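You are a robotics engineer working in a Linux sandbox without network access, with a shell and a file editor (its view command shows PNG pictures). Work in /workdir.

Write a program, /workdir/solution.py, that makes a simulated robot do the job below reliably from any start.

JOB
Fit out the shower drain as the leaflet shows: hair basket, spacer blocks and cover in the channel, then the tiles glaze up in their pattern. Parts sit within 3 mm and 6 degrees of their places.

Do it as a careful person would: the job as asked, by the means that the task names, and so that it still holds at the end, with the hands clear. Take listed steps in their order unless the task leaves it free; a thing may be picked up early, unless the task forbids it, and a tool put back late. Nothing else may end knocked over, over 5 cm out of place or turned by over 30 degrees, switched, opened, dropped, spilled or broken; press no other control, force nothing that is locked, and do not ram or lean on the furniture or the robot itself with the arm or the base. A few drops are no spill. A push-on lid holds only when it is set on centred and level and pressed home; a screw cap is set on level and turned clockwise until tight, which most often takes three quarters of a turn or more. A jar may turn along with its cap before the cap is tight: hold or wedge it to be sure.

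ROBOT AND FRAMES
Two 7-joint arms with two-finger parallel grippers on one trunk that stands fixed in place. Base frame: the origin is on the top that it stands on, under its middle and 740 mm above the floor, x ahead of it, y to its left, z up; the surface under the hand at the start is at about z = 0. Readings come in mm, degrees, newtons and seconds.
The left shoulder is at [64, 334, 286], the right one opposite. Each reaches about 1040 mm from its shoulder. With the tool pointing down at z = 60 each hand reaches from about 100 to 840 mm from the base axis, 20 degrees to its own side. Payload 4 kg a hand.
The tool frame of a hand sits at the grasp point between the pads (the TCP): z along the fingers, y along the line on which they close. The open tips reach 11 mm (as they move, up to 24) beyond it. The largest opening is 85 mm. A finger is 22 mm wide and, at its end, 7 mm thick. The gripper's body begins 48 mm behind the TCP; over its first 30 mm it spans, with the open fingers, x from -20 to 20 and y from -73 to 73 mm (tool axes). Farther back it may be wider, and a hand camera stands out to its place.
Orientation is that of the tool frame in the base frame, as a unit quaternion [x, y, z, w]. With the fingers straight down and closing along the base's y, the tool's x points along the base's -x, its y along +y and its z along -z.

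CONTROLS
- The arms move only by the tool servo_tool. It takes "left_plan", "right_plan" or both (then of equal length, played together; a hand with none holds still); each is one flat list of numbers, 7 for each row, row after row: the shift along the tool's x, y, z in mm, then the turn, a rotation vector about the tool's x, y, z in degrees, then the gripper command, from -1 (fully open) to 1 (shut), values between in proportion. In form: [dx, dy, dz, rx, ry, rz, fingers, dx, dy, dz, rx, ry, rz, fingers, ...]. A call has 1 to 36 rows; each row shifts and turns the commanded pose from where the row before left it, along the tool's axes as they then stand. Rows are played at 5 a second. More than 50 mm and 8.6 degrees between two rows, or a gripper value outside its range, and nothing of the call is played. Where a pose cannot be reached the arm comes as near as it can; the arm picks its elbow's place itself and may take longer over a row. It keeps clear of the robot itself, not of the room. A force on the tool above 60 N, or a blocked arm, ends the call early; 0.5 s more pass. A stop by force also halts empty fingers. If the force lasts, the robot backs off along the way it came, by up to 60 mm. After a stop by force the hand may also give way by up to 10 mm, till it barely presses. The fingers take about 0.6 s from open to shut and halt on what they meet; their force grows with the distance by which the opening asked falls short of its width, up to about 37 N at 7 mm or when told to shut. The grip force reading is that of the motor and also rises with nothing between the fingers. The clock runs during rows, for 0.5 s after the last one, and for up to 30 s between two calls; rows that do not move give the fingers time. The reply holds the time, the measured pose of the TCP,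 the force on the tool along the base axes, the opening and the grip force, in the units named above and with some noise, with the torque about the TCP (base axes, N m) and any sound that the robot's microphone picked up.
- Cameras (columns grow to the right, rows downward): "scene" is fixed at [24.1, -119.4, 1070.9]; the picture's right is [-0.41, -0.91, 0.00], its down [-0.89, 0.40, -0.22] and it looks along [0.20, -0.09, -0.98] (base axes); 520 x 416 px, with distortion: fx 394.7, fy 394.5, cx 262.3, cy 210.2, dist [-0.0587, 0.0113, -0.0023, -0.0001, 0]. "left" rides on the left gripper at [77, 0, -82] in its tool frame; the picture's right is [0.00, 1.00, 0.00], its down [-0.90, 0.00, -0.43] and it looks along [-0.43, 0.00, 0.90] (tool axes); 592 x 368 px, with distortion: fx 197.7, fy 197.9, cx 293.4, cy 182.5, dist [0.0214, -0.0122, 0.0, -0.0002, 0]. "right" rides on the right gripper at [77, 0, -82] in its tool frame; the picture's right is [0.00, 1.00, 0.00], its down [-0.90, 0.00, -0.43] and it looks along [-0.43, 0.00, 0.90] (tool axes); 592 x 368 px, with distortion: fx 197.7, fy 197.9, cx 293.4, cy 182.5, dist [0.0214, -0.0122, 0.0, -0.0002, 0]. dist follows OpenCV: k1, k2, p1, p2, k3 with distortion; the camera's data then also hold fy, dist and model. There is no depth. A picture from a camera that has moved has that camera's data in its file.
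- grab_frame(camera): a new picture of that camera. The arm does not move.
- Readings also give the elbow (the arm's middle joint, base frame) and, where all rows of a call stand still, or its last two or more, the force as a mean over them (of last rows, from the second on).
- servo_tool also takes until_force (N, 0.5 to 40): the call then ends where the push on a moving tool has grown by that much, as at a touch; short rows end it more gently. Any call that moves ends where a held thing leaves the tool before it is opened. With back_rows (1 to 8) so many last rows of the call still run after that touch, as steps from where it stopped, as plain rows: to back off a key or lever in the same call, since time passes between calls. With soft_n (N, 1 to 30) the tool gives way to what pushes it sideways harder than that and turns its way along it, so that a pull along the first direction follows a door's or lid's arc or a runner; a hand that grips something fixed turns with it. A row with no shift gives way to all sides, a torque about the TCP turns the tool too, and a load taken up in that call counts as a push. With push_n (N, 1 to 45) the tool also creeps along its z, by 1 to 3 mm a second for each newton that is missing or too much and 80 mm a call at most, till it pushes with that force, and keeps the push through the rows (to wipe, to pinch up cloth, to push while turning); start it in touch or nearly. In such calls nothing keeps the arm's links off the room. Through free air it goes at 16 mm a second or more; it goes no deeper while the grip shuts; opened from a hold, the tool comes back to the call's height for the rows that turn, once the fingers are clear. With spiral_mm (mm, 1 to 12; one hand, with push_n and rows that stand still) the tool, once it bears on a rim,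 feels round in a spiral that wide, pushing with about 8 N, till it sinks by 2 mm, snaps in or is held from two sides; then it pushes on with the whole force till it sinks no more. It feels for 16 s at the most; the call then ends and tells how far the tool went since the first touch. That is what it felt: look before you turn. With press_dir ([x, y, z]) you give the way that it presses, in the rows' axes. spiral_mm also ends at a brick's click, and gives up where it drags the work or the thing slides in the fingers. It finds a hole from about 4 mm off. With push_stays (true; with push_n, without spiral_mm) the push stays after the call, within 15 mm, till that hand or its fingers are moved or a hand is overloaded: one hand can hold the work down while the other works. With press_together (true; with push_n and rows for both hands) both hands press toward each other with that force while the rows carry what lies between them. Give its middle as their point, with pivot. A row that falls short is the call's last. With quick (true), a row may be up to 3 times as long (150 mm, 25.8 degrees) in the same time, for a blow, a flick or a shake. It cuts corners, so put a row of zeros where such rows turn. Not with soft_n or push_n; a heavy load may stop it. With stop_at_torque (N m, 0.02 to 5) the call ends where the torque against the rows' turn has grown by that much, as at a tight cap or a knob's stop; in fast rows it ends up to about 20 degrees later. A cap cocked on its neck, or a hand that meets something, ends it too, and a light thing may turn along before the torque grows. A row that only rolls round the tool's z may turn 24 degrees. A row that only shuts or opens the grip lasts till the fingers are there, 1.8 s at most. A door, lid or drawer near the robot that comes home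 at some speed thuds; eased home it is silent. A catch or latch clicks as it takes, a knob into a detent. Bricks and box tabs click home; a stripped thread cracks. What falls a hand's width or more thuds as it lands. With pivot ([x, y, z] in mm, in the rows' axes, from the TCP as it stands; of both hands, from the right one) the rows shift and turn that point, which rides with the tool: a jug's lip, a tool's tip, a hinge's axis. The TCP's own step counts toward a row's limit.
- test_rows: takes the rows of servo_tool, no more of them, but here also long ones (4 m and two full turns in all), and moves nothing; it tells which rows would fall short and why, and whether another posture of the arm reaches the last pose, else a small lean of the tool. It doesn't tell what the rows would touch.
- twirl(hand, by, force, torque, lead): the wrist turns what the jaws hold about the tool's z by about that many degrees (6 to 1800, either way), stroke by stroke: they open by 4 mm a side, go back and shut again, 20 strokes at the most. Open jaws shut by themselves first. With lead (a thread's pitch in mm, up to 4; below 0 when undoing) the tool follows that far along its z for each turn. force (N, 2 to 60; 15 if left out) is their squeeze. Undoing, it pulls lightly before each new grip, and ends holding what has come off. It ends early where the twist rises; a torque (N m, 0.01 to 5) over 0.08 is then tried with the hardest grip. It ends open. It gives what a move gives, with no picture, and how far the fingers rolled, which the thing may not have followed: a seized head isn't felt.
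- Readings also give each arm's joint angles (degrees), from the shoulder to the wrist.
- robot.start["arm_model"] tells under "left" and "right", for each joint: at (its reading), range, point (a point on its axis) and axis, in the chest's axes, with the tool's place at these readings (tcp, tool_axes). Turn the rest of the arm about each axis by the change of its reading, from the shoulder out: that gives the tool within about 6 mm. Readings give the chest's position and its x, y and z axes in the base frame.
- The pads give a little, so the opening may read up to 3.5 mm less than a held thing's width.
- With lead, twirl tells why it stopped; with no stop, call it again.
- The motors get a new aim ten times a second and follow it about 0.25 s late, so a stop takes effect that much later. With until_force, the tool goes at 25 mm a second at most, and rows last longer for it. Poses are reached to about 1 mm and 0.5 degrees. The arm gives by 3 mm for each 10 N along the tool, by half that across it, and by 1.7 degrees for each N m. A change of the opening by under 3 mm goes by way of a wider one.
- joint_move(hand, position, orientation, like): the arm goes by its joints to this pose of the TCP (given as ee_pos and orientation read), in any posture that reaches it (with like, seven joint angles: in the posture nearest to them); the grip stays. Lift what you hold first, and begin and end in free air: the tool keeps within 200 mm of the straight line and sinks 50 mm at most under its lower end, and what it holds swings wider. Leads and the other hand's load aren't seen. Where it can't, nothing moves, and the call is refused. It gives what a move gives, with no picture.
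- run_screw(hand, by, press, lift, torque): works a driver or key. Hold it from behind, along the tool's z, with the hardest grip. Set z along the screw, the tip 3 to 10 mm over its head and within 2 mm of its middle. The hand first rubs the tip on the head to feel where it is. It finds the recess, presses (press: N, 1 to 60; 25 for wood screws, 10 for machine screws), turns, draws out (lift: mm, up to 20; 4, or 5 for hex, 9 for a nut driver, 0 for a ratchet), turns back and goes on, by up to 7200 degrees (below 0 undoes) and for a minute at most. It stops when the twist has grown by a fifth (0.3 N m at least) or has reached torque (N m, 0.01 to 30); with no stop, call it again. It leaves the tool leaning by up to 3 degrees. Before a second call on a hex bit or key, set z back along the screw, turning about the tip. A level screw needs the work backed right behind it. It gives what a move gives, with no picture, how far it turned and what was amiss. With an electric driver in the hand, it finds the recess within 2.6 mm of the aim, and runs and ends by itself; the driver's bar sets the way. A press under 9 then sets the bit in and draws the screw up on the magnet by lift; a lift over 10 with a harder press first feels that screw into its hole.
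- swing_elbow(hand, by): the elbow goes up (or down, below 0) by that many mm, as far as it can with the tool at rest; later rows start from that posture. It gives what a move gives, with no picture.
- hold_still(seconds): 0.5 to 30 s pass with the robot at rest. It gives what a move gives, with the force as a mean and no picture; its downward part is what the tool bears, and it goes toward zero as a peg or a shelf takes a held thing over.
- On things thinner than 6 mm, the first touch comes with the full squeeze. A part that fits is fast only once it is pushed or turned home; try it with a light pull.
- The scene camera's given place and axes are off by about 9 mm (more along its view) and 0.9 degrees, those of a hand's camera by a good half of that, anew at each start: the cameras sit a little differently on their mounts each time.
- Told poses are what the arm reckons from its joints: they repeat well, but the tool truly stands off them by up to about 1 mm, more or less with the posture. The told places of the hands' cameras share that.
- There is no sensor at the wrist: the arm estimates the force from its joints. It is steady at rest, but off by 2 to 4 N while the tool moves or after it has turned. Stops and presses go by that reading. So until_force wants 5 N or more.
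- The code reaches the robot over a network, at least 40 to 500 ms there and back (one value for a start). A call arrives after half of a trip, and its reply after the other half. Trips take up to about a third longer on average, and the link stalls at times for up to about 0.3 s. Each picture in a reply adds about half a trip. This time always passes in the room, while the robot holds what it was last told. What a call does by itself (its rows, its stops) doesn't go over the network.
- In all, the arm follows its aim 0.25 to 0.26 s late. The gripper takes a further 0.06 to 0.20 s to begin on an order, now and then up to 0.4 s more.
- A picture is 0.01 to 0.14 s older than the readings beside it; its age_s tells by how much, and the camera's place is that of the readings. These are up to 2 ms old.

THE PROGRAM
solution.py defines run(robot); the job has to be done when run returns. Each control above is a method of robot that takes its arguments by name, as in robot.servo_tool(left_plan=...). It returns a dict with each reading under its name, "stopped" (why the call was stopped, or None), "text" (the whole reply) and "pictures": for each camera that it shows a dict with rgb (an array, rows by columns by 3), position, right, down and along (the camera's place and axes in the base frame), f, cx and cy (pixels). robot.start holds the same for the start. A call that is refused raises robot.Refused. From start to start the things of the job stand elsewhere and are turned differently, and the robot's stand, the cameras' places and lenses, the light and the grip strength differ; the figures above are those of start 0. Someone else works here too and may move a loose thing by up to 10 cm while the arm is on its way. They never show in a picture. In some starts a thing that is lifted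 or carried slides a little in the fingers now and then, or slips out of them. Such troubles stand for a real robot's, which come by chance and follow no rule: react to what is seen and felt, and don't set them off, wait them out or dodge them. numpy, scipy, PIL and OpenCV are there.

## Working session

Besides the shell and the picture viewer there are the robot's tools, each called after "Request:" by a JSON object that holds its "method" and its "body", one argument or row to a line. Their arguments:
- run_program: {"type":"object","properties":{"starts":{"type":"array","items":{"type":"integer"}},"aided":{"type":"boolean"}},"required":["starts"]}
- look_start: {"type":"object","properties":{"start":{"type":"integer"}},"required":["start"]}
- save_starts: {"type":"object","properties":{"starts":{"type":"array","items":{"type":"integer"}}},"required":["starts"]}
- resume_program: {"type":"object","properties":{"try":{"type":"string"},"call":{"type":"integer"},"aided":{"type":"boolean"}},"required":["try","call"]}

Start 0 reads:
t: 0.0
left_ee_pos: [459.3, -7.2, 371.1]
left_orientation: [0.001, 1.0, 0.0, 0.0]
left_wrist_force: [0.0, 0.0, 0.0]
left_torque: [0.0, 0.0, 0.0]
left_opening: 85.2
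left_grip_force: 0.0
left_joint angles: [41.8, 29.9, 3.6, 54.7, -1.8, 95.6, 141.3]
left_elbow: [219.9, 194.0, 650.9]
right_ee_pos: [463.0, -594.0, 287.3]
right_orientation: [0.001, 1.0, -0.001, 0.0]
right_wrist_force: [0.0, 0.0, 0.0]
right_torque: [0.0, 0.0, 0.0]
right_opening: 85.2
right_grip_force: 0.1
right_joint angles: [-14.9, 25.8, 29.2, 79.3, -12.5, 78.0, -135.9]
right_elbow: [238.1, -384.1, 662.9]
chest position: [0.1, -0.1, 285.7]
chest axes: [[1.0, -0.0004, 0.0], [0.0004, 1.0, 0.0], [0.0, 0.0, 1.0]]
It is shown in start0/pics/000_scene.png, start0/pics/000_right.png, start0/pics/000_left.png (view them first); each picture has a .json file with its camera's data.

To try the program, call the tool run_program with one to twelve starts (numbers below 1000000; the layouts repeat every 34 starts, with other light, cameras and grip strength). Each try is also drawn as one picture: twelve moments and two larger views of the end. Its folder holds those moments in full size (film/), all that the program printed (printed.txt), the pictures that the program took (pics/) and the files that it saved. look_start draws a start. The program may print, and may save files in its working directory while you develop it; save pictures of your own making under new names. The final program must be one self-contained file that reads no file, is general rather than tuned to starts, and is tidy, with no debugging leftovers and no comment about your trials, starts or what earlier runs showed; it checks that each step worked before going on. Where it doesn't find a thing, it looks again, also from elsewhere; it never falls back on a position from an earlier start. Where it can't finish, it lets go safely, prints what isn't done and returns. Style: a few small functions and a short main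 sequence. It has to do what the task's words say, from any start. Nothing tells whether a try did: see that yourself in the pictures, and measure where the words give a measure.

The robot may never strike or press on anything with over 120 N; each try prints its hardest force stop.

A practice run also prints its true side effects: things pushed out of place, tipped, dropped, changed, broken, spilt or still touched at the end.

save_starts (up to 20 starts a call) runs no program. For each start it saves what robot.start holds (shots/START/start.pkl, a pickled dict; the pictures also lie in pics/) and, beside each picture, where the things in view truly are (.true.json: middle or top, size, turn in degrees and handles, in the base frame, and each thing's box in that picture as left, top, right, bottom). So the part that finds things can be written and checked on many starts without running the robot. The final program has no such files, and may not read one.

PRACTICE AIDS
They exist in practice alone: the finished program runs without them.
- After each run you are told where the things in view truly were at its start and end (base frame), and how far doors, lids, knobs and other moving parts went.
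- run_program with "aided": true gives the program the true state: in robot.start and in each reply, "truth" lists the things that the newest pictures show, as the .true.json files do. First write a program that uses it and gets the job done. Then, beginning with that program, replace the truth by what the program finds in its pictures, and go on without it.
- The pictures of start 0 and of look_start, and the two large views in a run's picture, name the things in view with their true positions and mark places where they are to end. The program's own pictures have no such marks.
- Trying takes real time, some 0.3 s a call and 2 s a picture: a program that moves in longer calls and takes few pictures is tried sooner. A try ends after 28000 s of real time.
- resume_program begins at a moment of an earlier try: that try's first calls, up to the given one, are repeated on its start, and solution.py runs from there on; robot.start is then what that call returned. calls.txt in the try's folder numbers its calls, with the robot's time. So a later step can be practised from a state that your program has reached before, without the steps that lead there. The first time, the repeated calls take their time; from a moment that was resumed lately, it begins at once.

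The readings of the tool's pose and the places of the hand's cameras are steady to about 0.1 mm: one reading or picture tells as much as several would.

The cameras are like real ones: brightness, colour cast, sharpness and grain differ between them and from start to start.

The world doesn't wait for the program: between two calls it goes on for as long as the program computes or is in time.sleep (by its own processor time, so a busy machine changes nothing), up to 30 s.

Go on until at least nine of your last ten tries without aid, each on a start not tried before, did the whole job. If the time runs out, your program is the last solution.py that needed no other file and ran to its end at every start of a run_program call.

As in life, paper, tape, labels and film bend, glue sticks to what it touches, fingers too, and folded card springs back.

```bash
cd /workdir; ls -laR . | head -60; for f in start0/pics/*.json; do echo $f; cat $f; echo; done; nproc; free -g; python3 -c "import cv2, scipy, numpy; print(cv2.__version__, scipy.__version__, numpy.__version__)"
```

```text
.:
total 16
drwxr-xr-x  4 agent agent 4096 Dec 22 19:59 .
drwxr-xr-x 22 root  root  4096 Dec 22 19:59 ..
drwxr-xr-x  2 agent agent 4096 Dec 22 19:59 pics
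drwxr-xr-x  3 agent agent 4096 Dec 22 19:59 start0

./pics:
total 8
drwxr-xr-x 2 agent agent 4096 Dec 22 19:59 .
drwxr-xr-x 4 agent agent 4096 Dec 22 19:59 ..

./start0:
total 12
drwxr-xr-x 3 agent agent 4096 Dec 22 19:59 .
drwxr-xr-x 4 agent agent 4096 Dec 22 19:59 ..
drwxr-xr-x 2 agent agent 4096 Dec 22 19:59 pics

./start0/pics:
total 1084
drwxr-xr-x 2 agent agent   4096 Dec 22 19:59 .
drwxr-xr-x 3 agent agent   4096 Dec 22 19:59 ..
-rw-r--r-- 1 agent agent    265 Jan  1  1970 000_left.json
-rw-r--r-- 1 agent agent 331688 Jan  1  1970 000_left.png
-rw-r--r-- 1 agent agent    266 Jan  1  1970 000_right.json
-rw-r--r-- 1 agent agent 367639 Jan  1  1970 000_right.png
-rw-r--r-- 1 agent agent    273 Jan  1  1970 000_scene.json
-rw-r--r-- 1 agent agent 385526 Jan  1  1970 000_scene.png
start0/pics/000_left.json
{"position": [382.7, -6.4, 452.3], "right": [0.0023, 1.0, 0.0014], "down": [0.9034, -0.0027, 0.429], "along": [0.429, 0.0003, -0.9034], "f": 197.7, "cx": 293.4, "cy": 182.5, "fy": 197.9, "dist": [0.0214, -0.0122, 0.0, -0.0002, 0], "model": "radial", "age_s": 0.035}
start0/pics/000_right.json
{"position": [385.7, -593.8, 368.4], "right": [0.0028, 1.0, -0.0], "down": [0.903, -0.0026, 0.4297], "along": [0.4297, -0.0012, -0.903], "f": 197.7, "cx": 293.4, "cy": 182.5, "fy": 197.9, "dist": [0.0214, -0.0122, 0.0, -0.0002, 0], "model": "radial", "age_s": 0.044}
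start0/pics/000_scene.json
{"position": [24.1, -119.4, 1070.9], "right": [-0.4057, -0.914, 0.0], "down": [-0.8922, 0.396, -0.217], "along": [0.1983, -0.088, -0.9762], "f": 394.7, "cx": 262.3, "cy": 210.2, "fy": 394.5, "dist": [-0.0587, 0.0113, -0.0023, -0.0001, 0], "model": "radial", "age_s": 0.104}
2
               total        used        free      shared  buff/cache   available
Mem:               3           0           3           0           0           3
Swap:              0           0           0
4.12.0 1.16.1 2.3.5
```

View /workdir/start0/pics/000_scene.png

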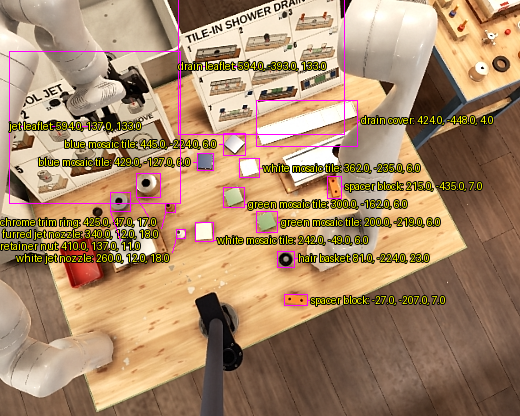

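View /workdir/start0/pics/000_right.png

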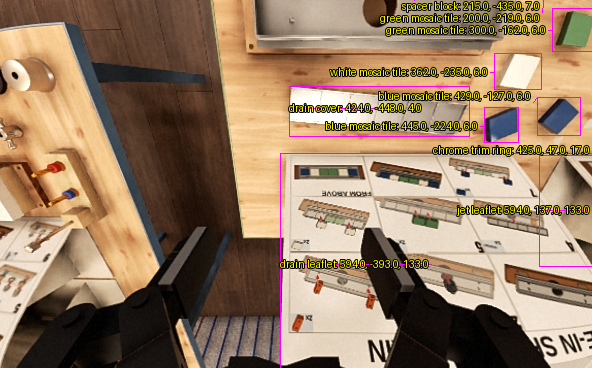

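View /workdir/start0/pics/000_left.png

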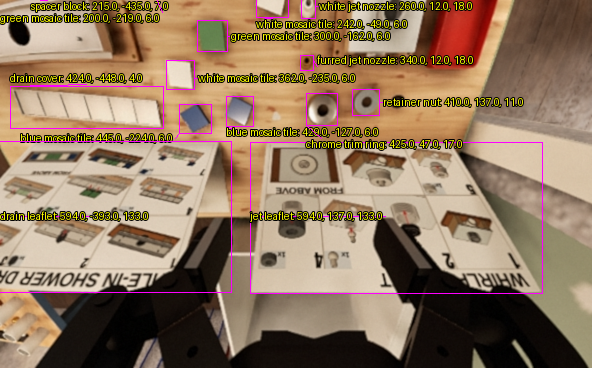

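Request:
{"method": "save_starts", "body": {
  "starts": [0,1,2,3,4,5,6,7,8,9,10,11,12,13,14,15,16,17,18,19]
}}

```text
shots/0: start.pkl, pics/000_scene.true.json, pics/000_right.true.json, pics/000_left.true.json
shots/1: start.pkl, pics/000_scene.true.json, pics/000_right.true.json, pics/000_left.true.json
shots/2: start.pkl, pics/000_scene.true.json, pics/000_right.true.json, pics/000_left.true.json
shots/3: start.pkl, pics/000_scene.true.json, pics/000_right.true.json, pics/000_left.true.json
shots/4: start.pkl, pics/000_scene.true.json, pics/000_right.true.json, pics/000_left.true.json
shots/5: start.pkl, pics/000_scene.true.json, pics/000_right.true.json, pics/000_left.true.json
shots/6: start.pkl, pics/000_scene.true.json, pics/000_right.true.json, pics/000_left.true.json
shots/7: start.pkl, pics/000_scene.true.json, pics/000_right.true.json, pics/000_left.true.json
shots/8: start.pkl, pics/000_scene.true.json, pics/000_right.true.json, pics/000_left.true.json
shots/9: start.pkl, pics/000_scene.true.json, pics/000_right.true.json, pics/000_left.true.json
shots/10: start.pkl, pics/000_scene.true.json, pics/000_right.true.json, pics/000_left.true.json
shots/11: start.pkl, pics/000_scene.true.json, pics/000_right.true.json, pics/000_left.true.json
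shots/12: start.pkl, pics/000_scene.true.json, pics/000_right.true.json, pics/000_left.true.json
shots/13: start.pkl, pics/000_scene.true.json, pics/000_right.true.json, pics/000_left.true.json
shots/14: start.pkl, pics/000_scene.true.json, pics/000_right.true.json, pics/000_left.true.json
shots/15: start.pkl, pics/000_scene.true.json, pics/000_right.true.json, pics/000_left.true.json
shots/16: start.pkl, pics/000_scene.true.json, pics/000_right.true.json, pics/000_left.true.json
shots/17: start.pkl, pics/000_scene.true.json, pics/000_right.true.json, pics/000_left.true.json
shots/18: start.pkl, pics/000_scene.true.json, pics/000_right.true.json, pics/000_left.true.json
shots/19: start.pkl, pics/000_scene.true.json, pics/000_right.true.json, pics/000_left.true.json
```

```bash
cd /workdir; ls -R shots/0; cat shots/0/pics/000_scene.true.json; echo; python3 -c "
import pickle
s=pickle.load(open('shots/0/start.pkl','rb'))
for k,v in s.items():
    if k=='pictures':
        for c,p in v.items():
            print(c,{a:(b if a!='rgb' else b.shape) for a,b in p.items()})
    else: print(k,':',v)
"
```

```text
shots/0:
pics
start.pkl

shots/0/pics:
000_left.json
000_left.png
000_left.true.json
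000_right.json
000_right.png
000_right.true.json
000_scene.json
000_scene.png
000_scene.true.json
{"time_s": 0.0, "things": [{"name": "hair basket", "centre": [81.0, -224.0, 23.0], "size": [41.0, 41.0, 46.0], "yaw": 68.0, "tilt": 0, "foot_top_z": [0.0, 47.0], "box": [277, 251, 294, 267]}, {"name": "spacer block", "centre": [-27.0, -207.0, 7.0], "size": [22.0, 58.0, 14.0], "yaw": 151.0, "tilt": 0, "foot_top_z": [0.0, 14.0], "box": [284, 294, 307, 305]}, {"name": "spacer block", "centre": [215.0, -435.0, 7.0], "size": [22.0, 58.0, 14.0], "yaw": -101.0, "tilt": 0, "foot_top_z": [0.0, 14.0], "box": [327, 176, 341, 198]}, {"name": "drain cover", "centre": [424.0, -448.0, 4.0], "size": [298.0, 53.0, 8.0], "yaw": 85.0, "tilt": 0, "foot_top_z": [0.0, 9.0], "box": [256, 100, 357, 146]}, {"name": "blue mosaic tile", "centre": [429.0, -127.0, 6.0], "size": [45.0, 45.0, 11.0], "yaw": -116.0, "tilt": 0, "foot_top_z": [0.0, 11.0], "box": [197, 153, 213, 170]}, {"name": "white mosaic tile", "centre": [362.0, -235.0, 6.0], "size": [45.0, 45.0, 11.0], "yaw": 175.0, "tilt": 0, "foot_top_z": [0.0, 11.0], "box": [239, 158, 259, 177]}, {"name": "green mosaic tile", "centre": [300.0, -162.0, 6.0], "size": [45.0, 45.0, 11.0], "yaw": 90.0, "tilt": 0, "foot_top_z": [0.0, 11.0], "box": [223, 187, 244, 207]}, {"name": "green mosaic tile", "centre": [200.0, -219.0, 6.0], "size": [45.0, 45.0, 11.0], "yaw": -92.0, "tilt": 0, "foot_top_z": [0.0, 11.0], "box": [256, 211, 277, 232]}, {"name": "white mosaic tile", "centre": [242.0, -49.0, 6.0], "size": [45.0, 45.0, 11.0], "yaw": 72.0, "tilt": 0, "foot_top_z": [0.0, 11.0], "box": [195, 222, 213, 241]}, {"name": "blue mosaic tile", "centre": [445.0, -224.0, 6.0], "size": [45.0, 45.0, 11.0], "yaw": 26.0, "tilt": 0, "foot_top_z": [0.0, 11.0], "box": [223, 133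, 245, 155]}, {"name": "drain leaflet", "centre": [594.0, -393.0, 133.0], "size": [420.0, 193.0, 265.0], "yaw": -90.0, "tilt": 0, "foot_top_z": [0.0, 265.0], "box": [178, -6, 344, 134]}, {"name": "jet leaflet", "centre": [594.0, 137.0, 133.0], "size": [420.0, 193.0, 265.0], "yaw": -90.0, "tilt": 0, "foot_top_z": [0.0, 265.0], "box": [9, 51, 180, 203]}, {"name": "chrome trim ring", "centre": [425.0, 47.0, 17.0], "size": [64.0, 64.0, 34.0], "yaw": -90.0, "tilt": 0, "foot_top_z": [0.0, 34.0], "box": [136, 173, 160, 197]}, {"name": "furred jet nozzle", "centre": [340.0, 12.0, 18.0], "size": [26.0, 26.0, 36.0], "yaw": -90.0, "tilt": 0, "foot_top_z": [0.0, 36.0], "box": [165, 203, 175, 212]}, {"name": "retainer nut", "centre": [410.0, 137.0, 11.0], "size": [49.0, 49.0, 21.0], "yaw": -90.0, "tilt": 0, "foot_top_z": [0.0, 21.0], "box": [110, 192, 130, 211]}, {"name": "white jet nozzle", "centre": [260.0, 12.0, 18.0], "size": [26.0, 26.0, 36.0], "yaw": -90.0, "tilt": 0, "foot_top_z": [0.0, 36.0], "box": [176, 229, 185, 238]}]}
stopped : None
text : t: 0.0
left_ee_pos: [459.3, -7.2, 371.1]
left_orientation: [0.001, 1.0, 0.0, 0.0]
left_wrist_force: [0.0, 0.0, 0.0]
left_torque: [0.0, 0.0, 0.0]
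left_opening: 85.2
left_grip_force: 0.0
left_joint angles: [41.8, 29.9, 3.6, 54.7, -1.8, 95.6, 141.3]
left_elbow: [219.9, 194.0, 650.9]
right_ee_pos: [463.0, -594.0, 287.3]
right_orientation: [0.001, 1.0, -0.001, 0.0]
right_wrist_force: [0.0, 0.0, 0.0]
right_torque: [0.0, 0.0, 0.0]
right_opening: 85.2
right_grip_force: 0.1
right_joint angles: [-14.9, 25.8, 29.2, 79.3, -12.5, 78.0, -135.9]
right_elbow: [238.1, -384.1, 662.9]
chest position: [0.1, -0.1, 285.7]
chest axes: [[1.0, -0.0004, 0.0], [0.0004, 1.0, 0.0], [0.0, 0.0, 1.0]]
t : 0.0
left_ee_pos : [459.3, -7.2, 371.1]
left_orientation : [0.001, 1.0, 0.0, 0.0]
left_wrist_force : [0.0, 0.0, 0.0]
left_torque : [0.0, 0.0, 0.0]
left_opening : 85.2
left_grip_force : 0.0
left_joint angles : [41.8, 29.9, 3.6, 54.7, -1.8, 95.6, 141.3]
left_elbow : [219.9, 194.0, 650.9]
right_ee_pos : [463.0, -594.0, 287.3]
right_orientation : [0.001, 1.0, -0.001, 0.0]
right_wrist_force : [0.0, 0.0, 0.0]
right_torque : [0.0, 0.0, 0.0]
right_opening : 85.2
right_grip_force : 0.1
right_joint angles : [-14.9, 25.8, 29.2, 79.3, -12.5, 78.0, -135.9]
right_elbow : [238.1, -384.1, 662.9]
chest position : [0.1, -0.1, 285.7]
chest axes : [[1.0, -0.0004, 0.0], [0.0004, 1.0, 0.0], [0.0, 0.0, 1.0]]
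scene {'position': array([  24.1, -119.4, 1070.9]), 'right': array([-0.4057, -0.914 ,  0.    ]), 'down': array([-0.8922,  0.396 , -0.217 ]), 'along': array([ 0.1983, -0.088 , -0.9762]), 'f': 394.7, 'cx': 262.3, 'cy': 210.2, 'fy': 394.5, 'dist': array([-0.0587,  0.0113, -0.0023, -0.0001,  0.    ]), 'model': 'radial', 'age_s': 0.104, 'rgb': (416, 520, 3)}
right {'position': array([ 385.7, -593.8,  368.4]), 'right': array([ 0.0028,  1.    , -0.    ]), 'down': array([ 0.903 , -0.0026,  0.4297]), 'along': array([ 0.4297, -0.0012, -0.903 ]), 'f': 197.7, 'cx': 293.4, 'cy': 182.5, 'fy': 197.9, 'dist': array([ 0.0214, -0.0122,  0.    , -0.0002,  0.    ]), 'model': 'radial', 'age_s': 0.044, 'rgb': (368, 592, 3)}
left {'position': array([382.7,  -6.4, 452.3]), 'right': array([0.0023, 1.    , 0.0014]), 'down': array([ 0.9034, -0.0027,  0.429 ]), 'along': array([ 4.290e-01,  3.000e-04, -9.034e-01]), 'f': 197.7, 'cx': 293.4, 'cy': 182.5, 'fy': 197.9, 'dist': array([ 0.0214, -0.0122,  0.    , -0.0002,  0.    ]), 'model': 'radial', 'age_s': 0.035, 'rgb': (368, 592, 3)}
arm_model : {'left': {'at': [41.79, 29.86, 3.61, 54.66, -1.81, 95.59, 141.26], 'range': [[-175.0, 175.0], [-126.0, 126.0], [-175.0, 175.0], [2.0, 145.0], [-175.0, 175.0], [-117.0, 117.0], [-175.0, 175.0]], 'point': [[60.0, 330.0, -128.3], [63.6, 334.0, 0.0], [145.9, 269.0, 182.5], [220.0, 194.2, 364.7], [377.6, 59.1, 384.6], [459.7, -7.1, 394.9], [459.4, -7.2, 227.4]], 'axis': [[0.0, 0.0, -1.0], [0.6664, 0.7456, 0.0], [0.3712, -0.3318, 0.8673], [0.6244, 0.7805, 0.0313], [0.7753, -0.6242, 0.0964], [0.6271, 0.7789, -0.0002], [-0.0009, 0.0004, -1.0]], 'slides': [False, False, False, False, False, False, False], 'tcp': [459.3, -7.1, 85.4], 'tool_axes': [[-1.0, 0.0017, 0.0009], [0.0017, 1.0, 0.0004], [-0.0009, 0.0004, -1.0]]},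 'right': {'at': [-14.88, 25.83, 29.22, 79.31, -12.52, 78.03, -135.88], 'range': [[-175.0, 175.0], [-126.0, 126.0], [-175.0, 175.0], [2.0, 145.0], [-175.0, 175.0], [-117.0, 117.0], [-175.0, 175.0]], 'point': [[60.0, -330.0, -128.3], [58.6, -335.2, 0.0], [145.6, -364.9, 189.4], [238.3, -383.8, 377.4], [388.6, -521.4, 332.9], [462.9, -593.6, 311.0], [463.1, -593.6, 143.6]], 'axis': [[0.0, 0.0, 1.0], [0.2568, 0.9665, 0.0], [-0.4212, 0.1119, -0.9001], [0.6488, 0.7306, -0.2127], [-0.7009, 0.6826, 0.2068], [0.6976, 0.7165, -0.0007], [0.0, 0.001, 1.0]], 'slides': [False, False, False, False, False, False, False], 'tcp': [463.1, -593.8, 1.5], 'tool_axes': [[-1.0, 0.002, 0.0], [0.002, 1.0, -0.001], [0.0, -0.001, -1.0]]}}
```

Request:
{"method": "save_starts", "body": {
  "starts": [20,21,22,23,24,25,26,27,28,29,30,31,32,33]
}}

```text
shots/20: start.pkl, pics/000_scene.true.json, pics/000_right.true.json, pics/000_left.true.json
shots/21: start.pkl, pics/000_scene.true.json, pics/000_right.true.json, pics/000_left.true.json
shots/22: start.pkl, pics/000_scene.true.json, pics/000_right.true.json, pics/000_left.true.json
shots/23: start.pkl, pics/000_scene.true.json, pics/000_right.true.json, pics/000_left.true.json
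shots/24: start.pkl, pics/000_scene.true.json, pics/000_right.true.json, pics/000_left.true.json
shots/25: start.pkl, pics/000_scene.true.json, pics/000_right.true.json, pics/000_left.true.json
shots/26: start.pkl, pics/000_scene.true.json, pics/000_right.true.json, pics/000_left.true.json
shots/27: start.pkl, pics/000_scene.true.json, pics/000_right.true.json, pics/000_left.true.json
shots/28: start.pkl, pics/000_scene.true.json, pics/000_right.true.json, pics/000_left.true.json
shots/29: start.pkl, pics/000_scene.true.json, pics/000_right.true.json, pics/000_left.true.json
shots/30: start.pkl, pics/000_scene.true.json, pics/000_right.true.json, pics/000_left.true.json
shots/31: start.pkl, pics/000_scene.true.json, pics/000_right.true.json, pics/000_left.true.json
shots/32: start.pkl, pics/000_scene.true.json, pics/000_right.true.json, pics/000_left.true.json
shots/33: start.pkl, pics/000_scene.true.json, pics/000_right.true.json, pics/000_left.true.json
```

```bash
cd /workdir; mkdir -p dev; cat > dev/montage.py <<'E'
import pickle, numpy as np, cv2, sys
def load(i): return pickle.load(open(f'/workdir/shots/{i}/start.pkl','rb'))
if __name__=='__main__':
    for k in range(0,34,9):
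        ims=[]
        for i in range(k,k+9):
            if i<34:
                im=load(i)['pictures']['scene']['rgb'][:,:,::-1].copy()
                im=cv2.resize(im,(520,416))
                cv2.putText(im,str(i),(5,400),0,1,(0,255,255),2)
            else: im=np.zeros((416,520,3),np.uint8)
            ims.append(im)
        cv2.imwrite(f'dev/m{k}.png',np.vstack([np.hstack(ims[j:j+3]) for j in (0,3,6)]))
E
python3 dev/montage.py; python3 - <<'E'
import json,pickle
import numpy as np
for i in range(34):
    s=pickle.load(open(f'/workdir/shots/{i}/start.pkl','rb'))
    th={}
    for c in ('scene','left','right'):
        for t in json.load(open(f'/workdir/shots/{i}/pics/000_{c}.true.json'))['things']:
            th[(t['name'],tuple(t['centre']))]=t
    print(i,s['pictures']['scene']['rgb'].shape,s['pictures']['left']['rgb'].shape,s['pictures']['scene']['position'],s['left_ee_pos'],s['right_ee_pos'],s['chest position'])
    print('    ','; '.join(f"{t['name'].replace(' mosaic tile','')} {[int(x) for x in t['centre']]} {t['yaw']:.0f}"+(f" T{t['tilt']}" if t['tilt'] else '') for t in th.values()))
E
```

```text
0 (416, 520, 3) (368, 592, 3) [  24.1 -119.4 1070.9] [459.3, -7.2, 371.1] [463.0, -594.0, 287.3] [0.1, -0.1, 285.7]
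     hair basket [81, -224, 23] 68; spacer block [-27, -207, 7] 151; spacer block [215, -435, 7] -101; drain cover [424, -448, 4] 85; blue [429, -127, 6] -116; white [362, -235, 6] 175; green [300, -162, 6] 90; green [200, -219, 6] -92; white [242, -49, 6] 72; blue [445, -224, 6] 26; drain leaflet [594, -393, 133] -90; jet leaflet [594, 137, 133] -90; chrome trim ring [425, 47, 17] -90; furred jet nozzle [340, 12, 18] -90; retainer nut [410, 137, 11] -90; white jet nozzle [260, 12, 18] -90
1 (416, 520, 3) (368, 592, 3) [  71.   -16.1 1010.6] [459.6, -17.9, 371.6] [424.3, -489.8, 290.1] [0.1, 0.0, 285.7]
     hair basket [211, -81, 23] -35; spacer block [194, -356, 7] -9; spacer block [176, -213, 7] 11; drain cover [419, -399, 4] -93; blue [259, -160, 6] 118; white [496, -30, 6] -72; green [407, -147, 6] 84; green [388, -51, 6] 13; white [422, 35, 6] 180; blue [266, 49, 6] 110; drain leaflet [574, -306, 133] -92; chrome trim ring [425, 147, 17] -90; furred jet nozzle [340, 112, 18] -90; jet leaflet [594, 237, 133] -90; white jet nozzle [260, 112, 18] -90; retainer nut [410, 237, 11] -90
2 (416, 520, 3) (368, 592, 3) [-112.1 -125.7 1431.4] [542.5, 27.9, 285.2] [469.7, -440.3, 363.2] [0.0, 0.2, 285.8]
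     hair basket [259, -20, 23] 65; spacer block [189, -402, 7] -93; spacer block [9, -117, 7] -63; drain cover [418, -398, 4] -94; blue [385, -68, 6] 121; white [367, 48, 6] 125; green [485, -21, 6] -125; green [192, -140, 6] -57; white [436, -176, 6] 170; blue [283, -142, 6] 111; jet leaflet [594, 237, 133] -90; chrome trim ring [425, 147, 17] -90; drain leaflet [583, -329, 133] -91; furred jet nozzle [340, 112, 18] -90; retainer nut [410, 237, 11] -90; white jet nozzle [260, 112, 18] -90
3 (416, 520, 3) (368, 592, 3) [ -32.6  -40.7 1033.1] [400.5, 367.9, 370.7] [375.7, -16.6, 285.4] [-0.0, 0.0, 285.5]
     hair basket [325, 124, 23] 60; spacer block [107, -35, 7] -180; spacer block [341, 43, 7] 91; drain cover [338, -194, 4] -91; blue [254, 162, 6] -77; white [98, 100, 6] 78; green [479, 169, 6] 178; green [64, -174, 6] 12; white [157, 216, 6] 121; blue [266, 32, 6] -13; drain leaflet [494, -93, 133] -90; jet leaflet [494, 437, 133] -90; chrome trim ring [325, 347, 17] -90; retainer nut [310, 437, 11] -90; furred jet nozzle [240, 312, 18] -90; seat ring [310, 507, 5] -90
4 (416, 520, 3) (368, 592, 3) [ -87.3 -354.7 1099.7] [459.6, -3.1, 371.2] [453.4, -600.6, 276.8] [-0.2, -0.0, 285.9]
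     hair basket [285, -223, 23] -164; spacer block [342, -150, 7] 88; spacer block [40, -225, 7] 97; drain cover [408, -441, 4] -96; blue [345, -55, 6] 32; white [170, -331, 6] -70; green [219, -138, 6] 142; green [143, -496, 6] 64; white [381, -241, 6] 152; blue [451, -161, 6] 8; drain leaflet [569, -427, 133] -90; jet leaflet [594, 137, 133] -90; chrome trim ring [425, 47, 17] -90; furred jet nozzle [340, 12, 18] -90; retainer nut [410, 137, 11] -90; white jet nozzle [260, 12, 18] -90
5 (416, 520, 3) (368, 592, 3) [-112.4 -128.  1086.1] [487.6, 239.8, 331.0] [368.4, -75.8, 324.1] [-0.1, -0.2, 286.1]
     hair basket [5, 136, 23] -8; spacer block [28, -135, 7] -3; spacer block [99, -46, 7] -17; drain cover [309, -227, 4] -92; blue [264, 45, 6] -83; white [100, 106, 6] 137; green [256, 244, 6] 79; green [-8, 208, 6] 112; white [341, -22, 6] 12; blue [290, 142, 6] 57; drain leaflet [488, -101, 133] -90; jet leaflet [494, 437, 133] -90; chrome trim ring [325, 347, 17] -90; furred jet nozzle [240, 312, 18] -90; retainer nut [310, 437, 11] -90
6 (416, 520, 3) (368, 592, 3) [  7.5 139.4 990.1] [436.6, 142.8, 279.7] [481.7, -251.3, 263.3] [0.0, -0.0, 285.6]
     hair basket [190, 60, 23] -19; spacer block [276, 96, 7] 90; spacer block [127, 129, 7] -7; drain cover [379, -269, 4] -93; blue [359, 38, 6] 75; white [144, -35, 6] 131; green [381, -65, 6] 87; green [226, -62, 6] -117; white [262, 14, 6] -90; blue [379, 130, 6] -33; drain leaflet [535, -151, 133] -88; chrome trim ring [375, 247, 17] -90; jet leaflet [544, 337, 133] -90; furred jet nozzle [290, 212, 18] -90; retainer nut [360, 337, 11] -90; white jet nozzle [210, 212, 18] -90
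7 (416, 520, 3) (368, 592, 3) [ -30.3   -8.3 1046. ] [458.7, 32.2, 362.2] [390.7, -490.1, 300.3] [0.1, -0.1, 285.5]
     hair basket [396, -141, 23] -113; spacer block [228, 25, 7] -91; spacer block [132, -208, 7] -3; drain cover [418, -355, 4] -95; blue [453, 41, 6] -58; white [180, -333, 6] 180; green [361, -58, 6] -75; green [257, -56, 6] -17; white [305, -136, 6] -103; blue [362, 19, 6] -85; drain leaflet [582, -289, 133] -90; chrome trim ring [425, 147, 17] -90; jet leaflet [594, 237, 133] -90; furred jet nozzle [340, 112, 18] -90; retainer nut [410, 237, 11] -90; white jet nozzle [260, 112, 18] -90
8 (416, 520, 3) (368, 592, 3) [  50.9  -86.5 1059.4] [451.5, -88.1, 263.2] [442.2, -493.1, 312.0] [0.0, -0.0, 285.9]
     hair basket [59, -104, 23] 168; spacer block [145, -90, 7] -159; spacer block [179, -173, 7] -58; drain cover [404, -401, 4] -92; blue [253, -101, 6] -49; white [191, -369, 6] -26; green [341, -86, 6] 164; green [395, -162, 6] -87; white [486, -51, 6] -4; blue [287, 48, 6] -161; drain leaflet [579, -348, 133] -94; furred jet nozzle [340, 112, 18] -90; chrome trim ring [425, 147, 17] -90; white jet nozzle [260, 112, 18] -90; jet leaflet [594, 237, 133] -90; retainer nut [410, 237, 11] -90
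9 (416, 520, 3) (368, 592, 3) [  54.5 -191.3  995. ] [542.8, -6.3, 313.2] [437.2, -540.1, 291.1] [0.0, 0.0, 285.9]
     hair basket [387, -212, 23] 101; spacer block [156, -254, 7] -74; spacer block [228, -187, 7] 169; drain cover [391, -402, 4] -88; blue [366, -139, 6] 118; white [158, -399, 6] 44; green [268, -39, 6] -118; green [382, -50, 6] 80; white [148, -102, 6] -62; blue [107, 30, 6] 165; drain leaflet [570, -209, 133] -94; jet leaflet [594, 237, 133] -90; chrome trim ring [425, 147, 17] -90; furred jet nozzle [340, 112, 18] -90; retainer nut [410, 237, 11] -90; white jet nozzle [260, 112, 18] -90
10 (416, 520, 3) (368, 592, 3) [-401.4  620.4  773.5] [455.8, -60.5, 371.8] [372.2, -505.0, 349.7] [-0.2, 0.2, 285.7]
     hair basket [240, 1, 23] 42; spacer block [57, -428, 7] -99; spacer block [156, -12, 7] 17; drain cover [321, -452, 4] 75; blue [437, -28, 6] 104; white [22, -123, 6] -175; green [341, -235, 6] 123; green [98, -160, 6] 125; white [189, -142, 6] 64; blue [337, -6, 6] 53; drain leaflet [494, -293, 133] -90; jet leaflet [494, 237, 133] -90; chrome trim ring [325, 147, 17] -90
11 (416, 520, 3) (368, 592, 3) [  -1.9  -78.4 1024.6] [456.1, -56.6, 371.3] [436.0, -525.3, 275.4] [-0.0, 0.2, 285.9]
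     hair basket [205, -83, 23] 154; spacer block [377, -152, 7] 82; spacer block [174, -168, 7] -173; drain cover [391, -361, 4] 91; blue [379, 47, 6] 140; white [208, 6, 6] -5; green [396, -94, 6] -171; green [320, -77, 6] -22; white [91, -126, 6] 84; blue [554, -31, 6] -48; drain leaflet [545, -360, 133] -89; chrome trim ring [425, 147, 17] -90; furred jet nozzle [340, 112, 18] -90; jet leaflet [594, 237, 133] -90; white jet nozzle [260, 112, 18] -90
12 (416, 520, 3) (368, 592, 3) [-238.9 -197.8 1389. ] [456.4, -54.5, 371.8] [492.2, -509.6, 297.2] [0.0, -0.0, 285.8]
     hair basket [42, -96, 23] -128; spacer block [412, -85, 7] -89; spacer block [288, -204, 7] 48; drain cover [410, -535, 4] 104; blue [364, -164, 6] -89; white [267, -86, 6] -82; green [387, -316, 6] 117; green [162, -210, 6] -38; white [428, -236, 6] -68; blue [445, -151, 6] 22; drain leaflet [594, -393, 133] -90; chrome trim ring [425, 47, 17] -90; jet leaflet [594, 137, 133] -90; furred jet nozzle [340, 12, 18] -90; retainer nut [410, 137, 11] -90; white jet nozzle [260, 12, 18] -90
13 (416, 520, 3) (368, 592, 3) [-109.2 -421.4 1056.1] [456.3, -52.7, 371.3] [457.7, -597.3, 278.1] [-0.0, -0.1, 285.8]
     hair basket [88, -167, 23] 104; spacer block [181, -219, 7] -76; spacer block [202, -574, 7] -44; drain cover [424, -547, 4] 90; blue [390, -171, 6] 8; white [83, -83, 6] 10; green [433, -296, 6] 45; green [205, -290, 6] 13; white [398, -78, 6] 18; blue [313, -243, 6] 55; drain leaflet [588, -426, 133] -91; chrome trim ring [425, 47, 17] -90; jet leaflet [594, 137, 133] -90; furred jet nozzle [340, 12, 18] -90; retainer nut [410, 137, 11] -90; white jet nozzle [260, 12, 18] -90
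14 (416, 520, 3) (368, 592, 3) [-180.4  383.   845.3] [447.3, 106.9, 300.2] [461.4, -287.2, 292.5] [0.2, 0.1, 285.7]
     hair basket [-3, -161, 23] 144; spacer block [243, 20, 7] 19; spacer block [354, -103, 7] -2; drain cover [290, -260, 4] -90; blue [355, 124, 6] 141; white [29, 128, 6] 148; green [339, -10, 6] 22; green [165, 44, 6] 39; white [226, 200, 6] -9; blue [260, 99, 6] -37; drain leaflet [496, -139, 133] -90; jet leaflet [494, 387, 133] -90; chrome trim ring [325, 297, 17] -90; furred jet nozzle [240, 262, 18] -90; retainer nut [310, 387, 11] -90
15 (416, 520, 3) (368, 592, 3) [ -76.4 -211.5 1038.2] [458.6, -33.4, 371.6] [470.7, -522.5, 294.7] [0.1, -0.1, 285.7]
     hair basket [236, 12, 23] -180; spacer block [365, -29, 7] -58; spacer block [141, -215, 7] 145; drain cover [365, -302, 4] -96; blue [309, 82, 6] 23; white [129, 96, 6] -68; green [370, -104, 6] 37; green [105, -41, 6] 123; white [252, -100, 6] 117; blue [391, 67, 6] -42; drain leaflet [531, -262, 133] -88; lift rod [575, -870, 65] -90; chrome trim ring [375, 197, 17] -90; jet leaflet [544, 287, 133] -90; red cartridge [470, -870, 35] -90; furred jet nozzle [290, 162, 18] -90
16 (416, 520, 3) (368, 592, 3) [-11.6 -70.6 979.2] [542.1, -37.1, 282.7] [409.5, -475.2, 318.9] [0.2, -0.1, 285.9]
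     hair basket [255, 56, 23] -80; spacer block [234, -63, 7] -123; spacer block [235, -399, 7] -175; drain cover [406, -396, 4] -88; blue [387, -56, 6] -66; white [238, -139, 6] -38; green [172, -430, 6] -159; green [92, -120, 6] -40; white [350, -166, 6] 79; blue [397, 38, 6] -11; drain leaflet [567, -284, 133] -87; chrome trim ring [425, 147, 17] -90; jet leaflet [594, 237, 133] -90; furred jet nozzle [340, 112, 18] -90; retainer nut [410, 237, 11] -90; white jet nozzle [260, 112, 18] -90
17 (416, 520, 3) (368, 592, 3) [-263.3 -130.4 1376.4] [457.7, -42.0, 363.9] [409.4, -631.2, 313.7] [-0.0, 0.0, 286.0]
     hair basket [69, -71, 23] -61; spacer block [391, 57, 7] 116; spacer block [126, -187, 7] -35; drain cover [383, -369, 4] -84; blue [429, -84, 6] -121; white [255, -25, 6] 67; green [314, -131, 6] -32; green [143, -105, 6] -168; white [461, -247, 6] -179; blue [509, -30, 6] -176; chrome trim ring [425, 147, 17] -90; drain leaflet [594, -293, 133] -90; furred jet nozzle [340, 112, 18] -90; tall trim bell [370, -905, 18] -90; jet leaflet [594, 237, 133] -90; red cartridge [520, -920, 35] -90
18 (416, 520, 3) (368, 592, 3) [  24.6    4.4 1005.5] [458.2, -42.5, 371.5] [403.0, -440.6, 370.1] [-0.0, 0.1, 286.0]
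     hair basket [142, -80, 23] 53; spacer block [398, -182, 7] -103; spacer block [192, -441, 7] -58; drain cover [403, -386, 4] -96; blue [302, 44, 6] -22; white [283, -55, 6] 61; green [369, -111, 6] 76; green [147, -170, 6] 99; white [3, -103, 6] -159; blue [392, 39, 6] 15; drain leaflet [580, -302, 133] -88; chrome trim ring [425, 147, 17] -90; furred jet nozzle [340, 112, 18] -90; jet leaflet [594, 237, 133] -90; white jet nozzle [260, 112, 18] -90
19 (416, 520, 3) (368, 592, 3) [-131.6  -99.7 1001.4] [543.3, -4.1, 291.0] [421.6, -480.4, 362.0] [-0.1, -0.1, 285.7]
     hair basket [95, -108, 23] -164; spacer block [172, -290, 7] -149; spacer block [439, -73, 7] -143; drain cover [418, -435, 4] 77; blue [310, 40, 6] 115; white [424, 35, 6] 128; green [407, -192, 6] 23; green [139, 67, 6] 82; white [207, -163, 6] 74; blue [330, -70, 6] -131; jet leaflet [594, 237, 133] -90; chrome trim ring [425, 147, 17] -90; drain leaflet [592, -318, 133] -90; furred jet nozzle [340, 112, 18] -90; retainer nut [410, 237, 11] -90; white jet nozzle [260, 112, 18] -90
20 (416, 520, 3) (368, 592, 3) [-152.1  379.5  604.5] [457.9, -47.0, 370.8] [410.8, -426.8, 337.9] [0.0, -0.1, 285.8]
     hair basket [221, -10, 23] -36; spacer block [-23, -122, 7] 109; spacer block [139, -268, 7] 156; drain cover [364, -417, 4] -94; blue [395, -68, 6] 4; white [104, -21, 6] -53; green [344, -159, 6] -127; green [318, -28, 6] -58; white [160, -114, 6] 165; blue [243, -138, 6] -179; drain leaflet [526, -325, 133] -92; jet leaflet [544, 187, 133] -90; chrome trim ring [375, 97, 17] -90; furred jet nozzle [290, 62, 18] -90; retainer nut [360, 187, 11] -90; white jet nozzle [210, 62, 18] -90
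21 (416, 520, 3) (368, 592, 3) [-124.7  214.2  876.2] [453.5, -78.2, 371.9] [453.1, -489.9, 296.5] [0.0, -0.0, 285.7]
     hair basket [121, -179, 23] -8; spacer block [212, -127, 7] 19; spacer block [205, -438, 7] 142; drain cover [413, -358, 4] -87; blue [105, 17, 6] 129; white [307, 8, 6] 66; green [445, -95, 6] -111; green [333, -120, 6] -101; white [524, -77, 6] -120; blue [405, -22, 6] -10; drain leaflet [577, -370, 133] -92; chrome trim ring [425, 147, 17] -90; furred jet nozzle [340, 112, 18] -90; jet leaflet [594, 237, 133] -90; white jet nozzle [260, 112, 18] -90
22 (416, 520, 3) (368, 592, 3) [ -16.   -55.8 1060.4] [450.9, -88.8, 313.4] [442.7, -609.3, 264.7] [-0.0, 0.1, 285.7]
     hair basket [99, -140, 23] -126; spacer block [187, -75, 7] -46; spacer block [166, -316, 7] 49; drain cover [399, -375, 4] 91; blue [274, -123, 6] -166; white [405, 48, 6] 72; green [409, -165, 6] 113; green [290, -36, 6] 53; white [422, -73, 6] -4; blue [225, 48, 6] -10; drain leaflet [575, -307, 133] -91; furred jet nozzle [340, 112, 18] -90; chrome trim ring [425, 147, 17] -90; tall trim bell [370, -905, 18] -90; red cartridge [520, -920, 35] -90; lift rod [625, -920, 65] -90
23 (416, 520, 3) (368, 592, 3) [  25.2   -1.1 1074.7] [459.1, -25.1, 366.9] [470.0, -601.4, 272.4] [-0.1, -0.1, 285.6]
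     hair basket [31, -113, 23] 97; spacer block [406, -182, 7] 90; spacer block [229, -180, 7] 115; drain cover [404, -437, 4] -92; blue [334, 49, 6] -66; white [141, -222, 6] -167; green [302, -56, 6] 164; green [216, -103, 6] -96; white [173, -387, 6] 117; blue [317, -158, 6] 69; drain leaflet [565, -241, 133] -95; chrome trim ring [425, 147, 17] -90; furred jet nozzle [340, 112, 18] -90; lift rod [625, -920, 65] -90; red cartridge [520, -920, 35] -90; jet leaflet [594, 237, 133] -90
24 (416, 520, 3) (368, 592, 3) [  -9.6 -101.9 1069.4] [492.9, 228.6, 295.3] [423.8, -176.7, 335.8] [0.0, 0.0, 285.7]
     hair basket [381, 142, 23] 154; spacer block [220, -4, 7] 136; spacer block [157, 145, 7] 113; drain cover [357, -264, 4] -95; blue [303, 133, 6] -109; white [306, -16, 6] -85; green [379, -67, 6] -90; green [93, -87, 6] 24; white [135, 41, 6] 154; blue [367, 58, 6] 82; jet leaflet [544, 337, 133] -90; drain leaflet [543, -230, 133] -89; chrome trim ring [375, 247, 17] -90; retainer nut [360, 337, 11] -90; furred jet nozzle [290, 212, 18] -90; seat ring [360, 407, 5] -90
25 (416, 520, 3) (368, 592, 3) [   8.9 -177.5 1067.4] [456.6, -56.4, 371.3] [379.2, -506.6, 337.7] [0.0, 0.1, 285.8]
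     hair basket [25, -147, 23] 50; spacer block [112, -100, 7] 158; spacer block [211, -212, 7] -59; drain cover [413, -403, 4] -85; blue [314, -108, 6] -92; white [267, 35, 6] -19; green [292, -36, 6] 180; green [162, -370, 6] 5; white [427, -191, 6] 155; blue [390, 19, 6] 20; drain leaflet [591, -308, 133] -88; chrome trim ring [425, 147, 17] -90; furred jet nozzle [340, 112, 18] -90; jet leaflet [594, 237, 133] -90; white jet nozzle [260, 112, 18] -90
26 (416, 520, 3) (368, 592, 3) [ -65.9   28.6 1294.2] [450.7, -91.2, 279.7] [434.0, -555.6, 321.5] [-0.1, -0.0, 285.6]
     hair basket [390, -140, 23] -165; spacer block [17, -198, 7] 176; spacer block [200, -375, 7] -2; drain cover [414, -473, 4] 102; blue [255, -169, 6] -46; white [145, -291, 6] 88; green [378, -55, 6] 28; green [306, -243, 6] 84; white [448, -234, 6] -21; blue [466, -113, 6] -175; chrome trim ring [425, 47, 17] -90; furred jet nozzle [340, 12, 18] -90; drain leaflet [597, -411, 133] -90; jet leaflet [594, 137, 133] -90; white jet nozzle [260, 12, 18] -90; retainer nut [410, 137, 11] -90
27 (416, 520, 3) (368, 592, 3) [-77.5 154.4 929.3] [459.8, -2.4, 361.6] [417.9, -485.3, 331.6] [-0.0, 0.1, 285.6]
     hair basket [442, -288, 23] -162; spacer block [541, -135, 7] -147; spacer block [44, -183, 7] 142; drain cover [406, -494, 4] -83; blue [247, -59, 6] 43; white [127, -241, 6] 43; green [330, -130, 6] 100; green [409, -133, 6] 78; white [392, -208, 6] -60; blue [226, -186, 6] 25; drain leaflet [591, -403, 133] -89; jet leaflet [594, 137, 133] -90; chrome trim ring [425, 47, 17] -90; furred jet nozzle [340, 12, 18] -90; retainer nut [410, 137, 11] -90; white jet nozzle [260, 12, 18] -90
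28 (416, 520, 3) (368, 592, 3) [  6.  337.6 672.6] [542.6, -32.0, 300.1] [410.8, -628.1, 303.0] [-0.0, -0.0, 285.8]
     hair basket [228, -138, 23] 93; spacer block [381, -155, 7] 91; spacer block [365, -324, 7] -156; drain cover [441, -461, 4] -87; blue [323, -72, 6] -142; white [156, -272, 6] -123; green [445, -218, 6] -65; green [367, -223, 6] -116; white [294, -193, 6] 169; blue [63, -146, 6] -78; jet leaflet [594, 137, 133] -90; chrome trim ring [425, 47, 17] -90; furred jet nozzle [340, 12, 18] -90; retainer nut [410, 137, 11] -90; drain leaflet [594, -393, 133] -90; seat ring [410, 207, 5] -90
29 (416, 520, 3) (368, 592, 3) [  53.8 -192.8 1097. ] [458.2, -39.0, 372.1] [412.4, -629.3, 289.9] [0.1, -0.0, 285.9]
     hair basket [52, -88, 23] 88; spacer block [290, -159, 7] 91; spacer block [156, -391, 7] -23; drain cover [450, -401, 4] -93; blue [129, -253, 6] 65; white [301, 41, 6] 37; green [363, -124, 6] 7; green [402, 33, 6] -45; white [201, -162, 6] 140; blue [512, -57, 6] -5; tall trim bell [370, -905, 18] -90; drain leaflet [596, -344, 133] -90; chrome trim ring [425, 147, 17] -90; furred jet nozzle [340, 112, 18] -90; red cartridge [520, -920, 35] -90; lift rod [625, -920, 65] -90
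30 (416, 520, 3) (368, 592, 3) [-127.2 -152.5 1024.9] [535.0, 95.5, 262.8] [449.7, -305.7, 319.9] [0.1, -0.1, 285.9]
     hair basket [215, 105, 23] -92; spacer block [242, 25, 7] 60; spacer block [120, -48, 7] -75; drain cover [367, -293, 4] -89; blue [77, -181, 6] 67; white [386, 70, 6] 36; green [479, 58, 6] -107; green [273, -54, 6] 81; white [287, 104, 6] -78; blue [380, -50, 6] 108; drain leaflet [539, -202, 133] -89; jet leaflet [544, 337, 133] -90; chrome trim ring [375, 247, 17] -90; furred jet nozzle [290, 212, 18] -90; retainer nut [360, 337, 11] -90; white jet nozzle [210, 212, 18] -90
31 (416, 520, 3) (368, 592, 3) [ -63.2 -376.9 1044.9] [452.3, 83.0, 306.7] [405.7, -361.9, 336.1] [-0.0, -0.2, 285.9]
     hair basket [95, -47, 23] 1; spacer block [325, -112, 7] -55; spacer block [155, 35, 7] -140; drain cover [443, -365, 4] -85; blue [288, 43, 6] -16; white [243, -37, 6] 96; green [431, -112, 6] -88; green [238, -140, 6] -125; white [360, -42, 6] 17; blue [582, -48, 6] -90; chrome trim ring [425, 147, 17] -90; jet leaflet [594, 237, 133] -90; furred jet nozzle [340, 112, 18] -90; drain leaflet [596, -316, 133] -91; retainer nut [410, 237, 11] -90; white jet nozzle [260, 112, 18] -90
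32 (416, 520, 3) (368, 592, 3) [  8.5  11.3 995.3] [458.5, 30.8, 371.5] [467.8, -589.4, 286.4] [0.0, 0.0, 285.9]
     hair basket [401, 41, 23] -48; spacer block [321, -58, 7] -158; spacer block [180, -234, 7] 85; drain cover [423, -380, 4] -88; blue [398, -63, 6] 84; white [318, 26, 6] -167; green [436, -131, 6] -87; green [206, -435, 6] -56; white [121, -53, 6] -76; blue [345, -150, 6] 35; drain leaflet [579, -300, 133] -89; chrome trim ring [425, 147, 17] -90; jet leaflet [594, 237, 133] -90; furred jet nozzle [340, 112, 18] -90; retainer nut [410, 237, 11] -90; white jet nozzle [260, 112, 18] -90
33 (416, 520, 3) (368, 592, 3) [ 92.7  18.4 939.6] [460.0, -16.9, 371.5] [389.1, -491.4, 365.3] [-0.0, 0.0, 285.8]
     hair basket [282, 39, 23] 96; spacer block [66, -166, 7] -31; spacer block [471, -237, 7] -175; drain cover [400, -404, 4] -93; blue [360, 4, 6] -162; white [130, -58, 6] -102; green [401, -203, 6] 74; green [301, -129, 6] 161; white [159, -323, 6] 79; blue [441, -44, 6] 6; chrome trim ring [425, 147, 17] -90; furred jet nozzle [340, 112, 18] -90; drain leaflet [594, -293, 133] -90; jet leaflet [594, 237, 133] -90; white jet nozzle [260, 112, 18] -90; retainer nut [410, 237, 11] -90
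```

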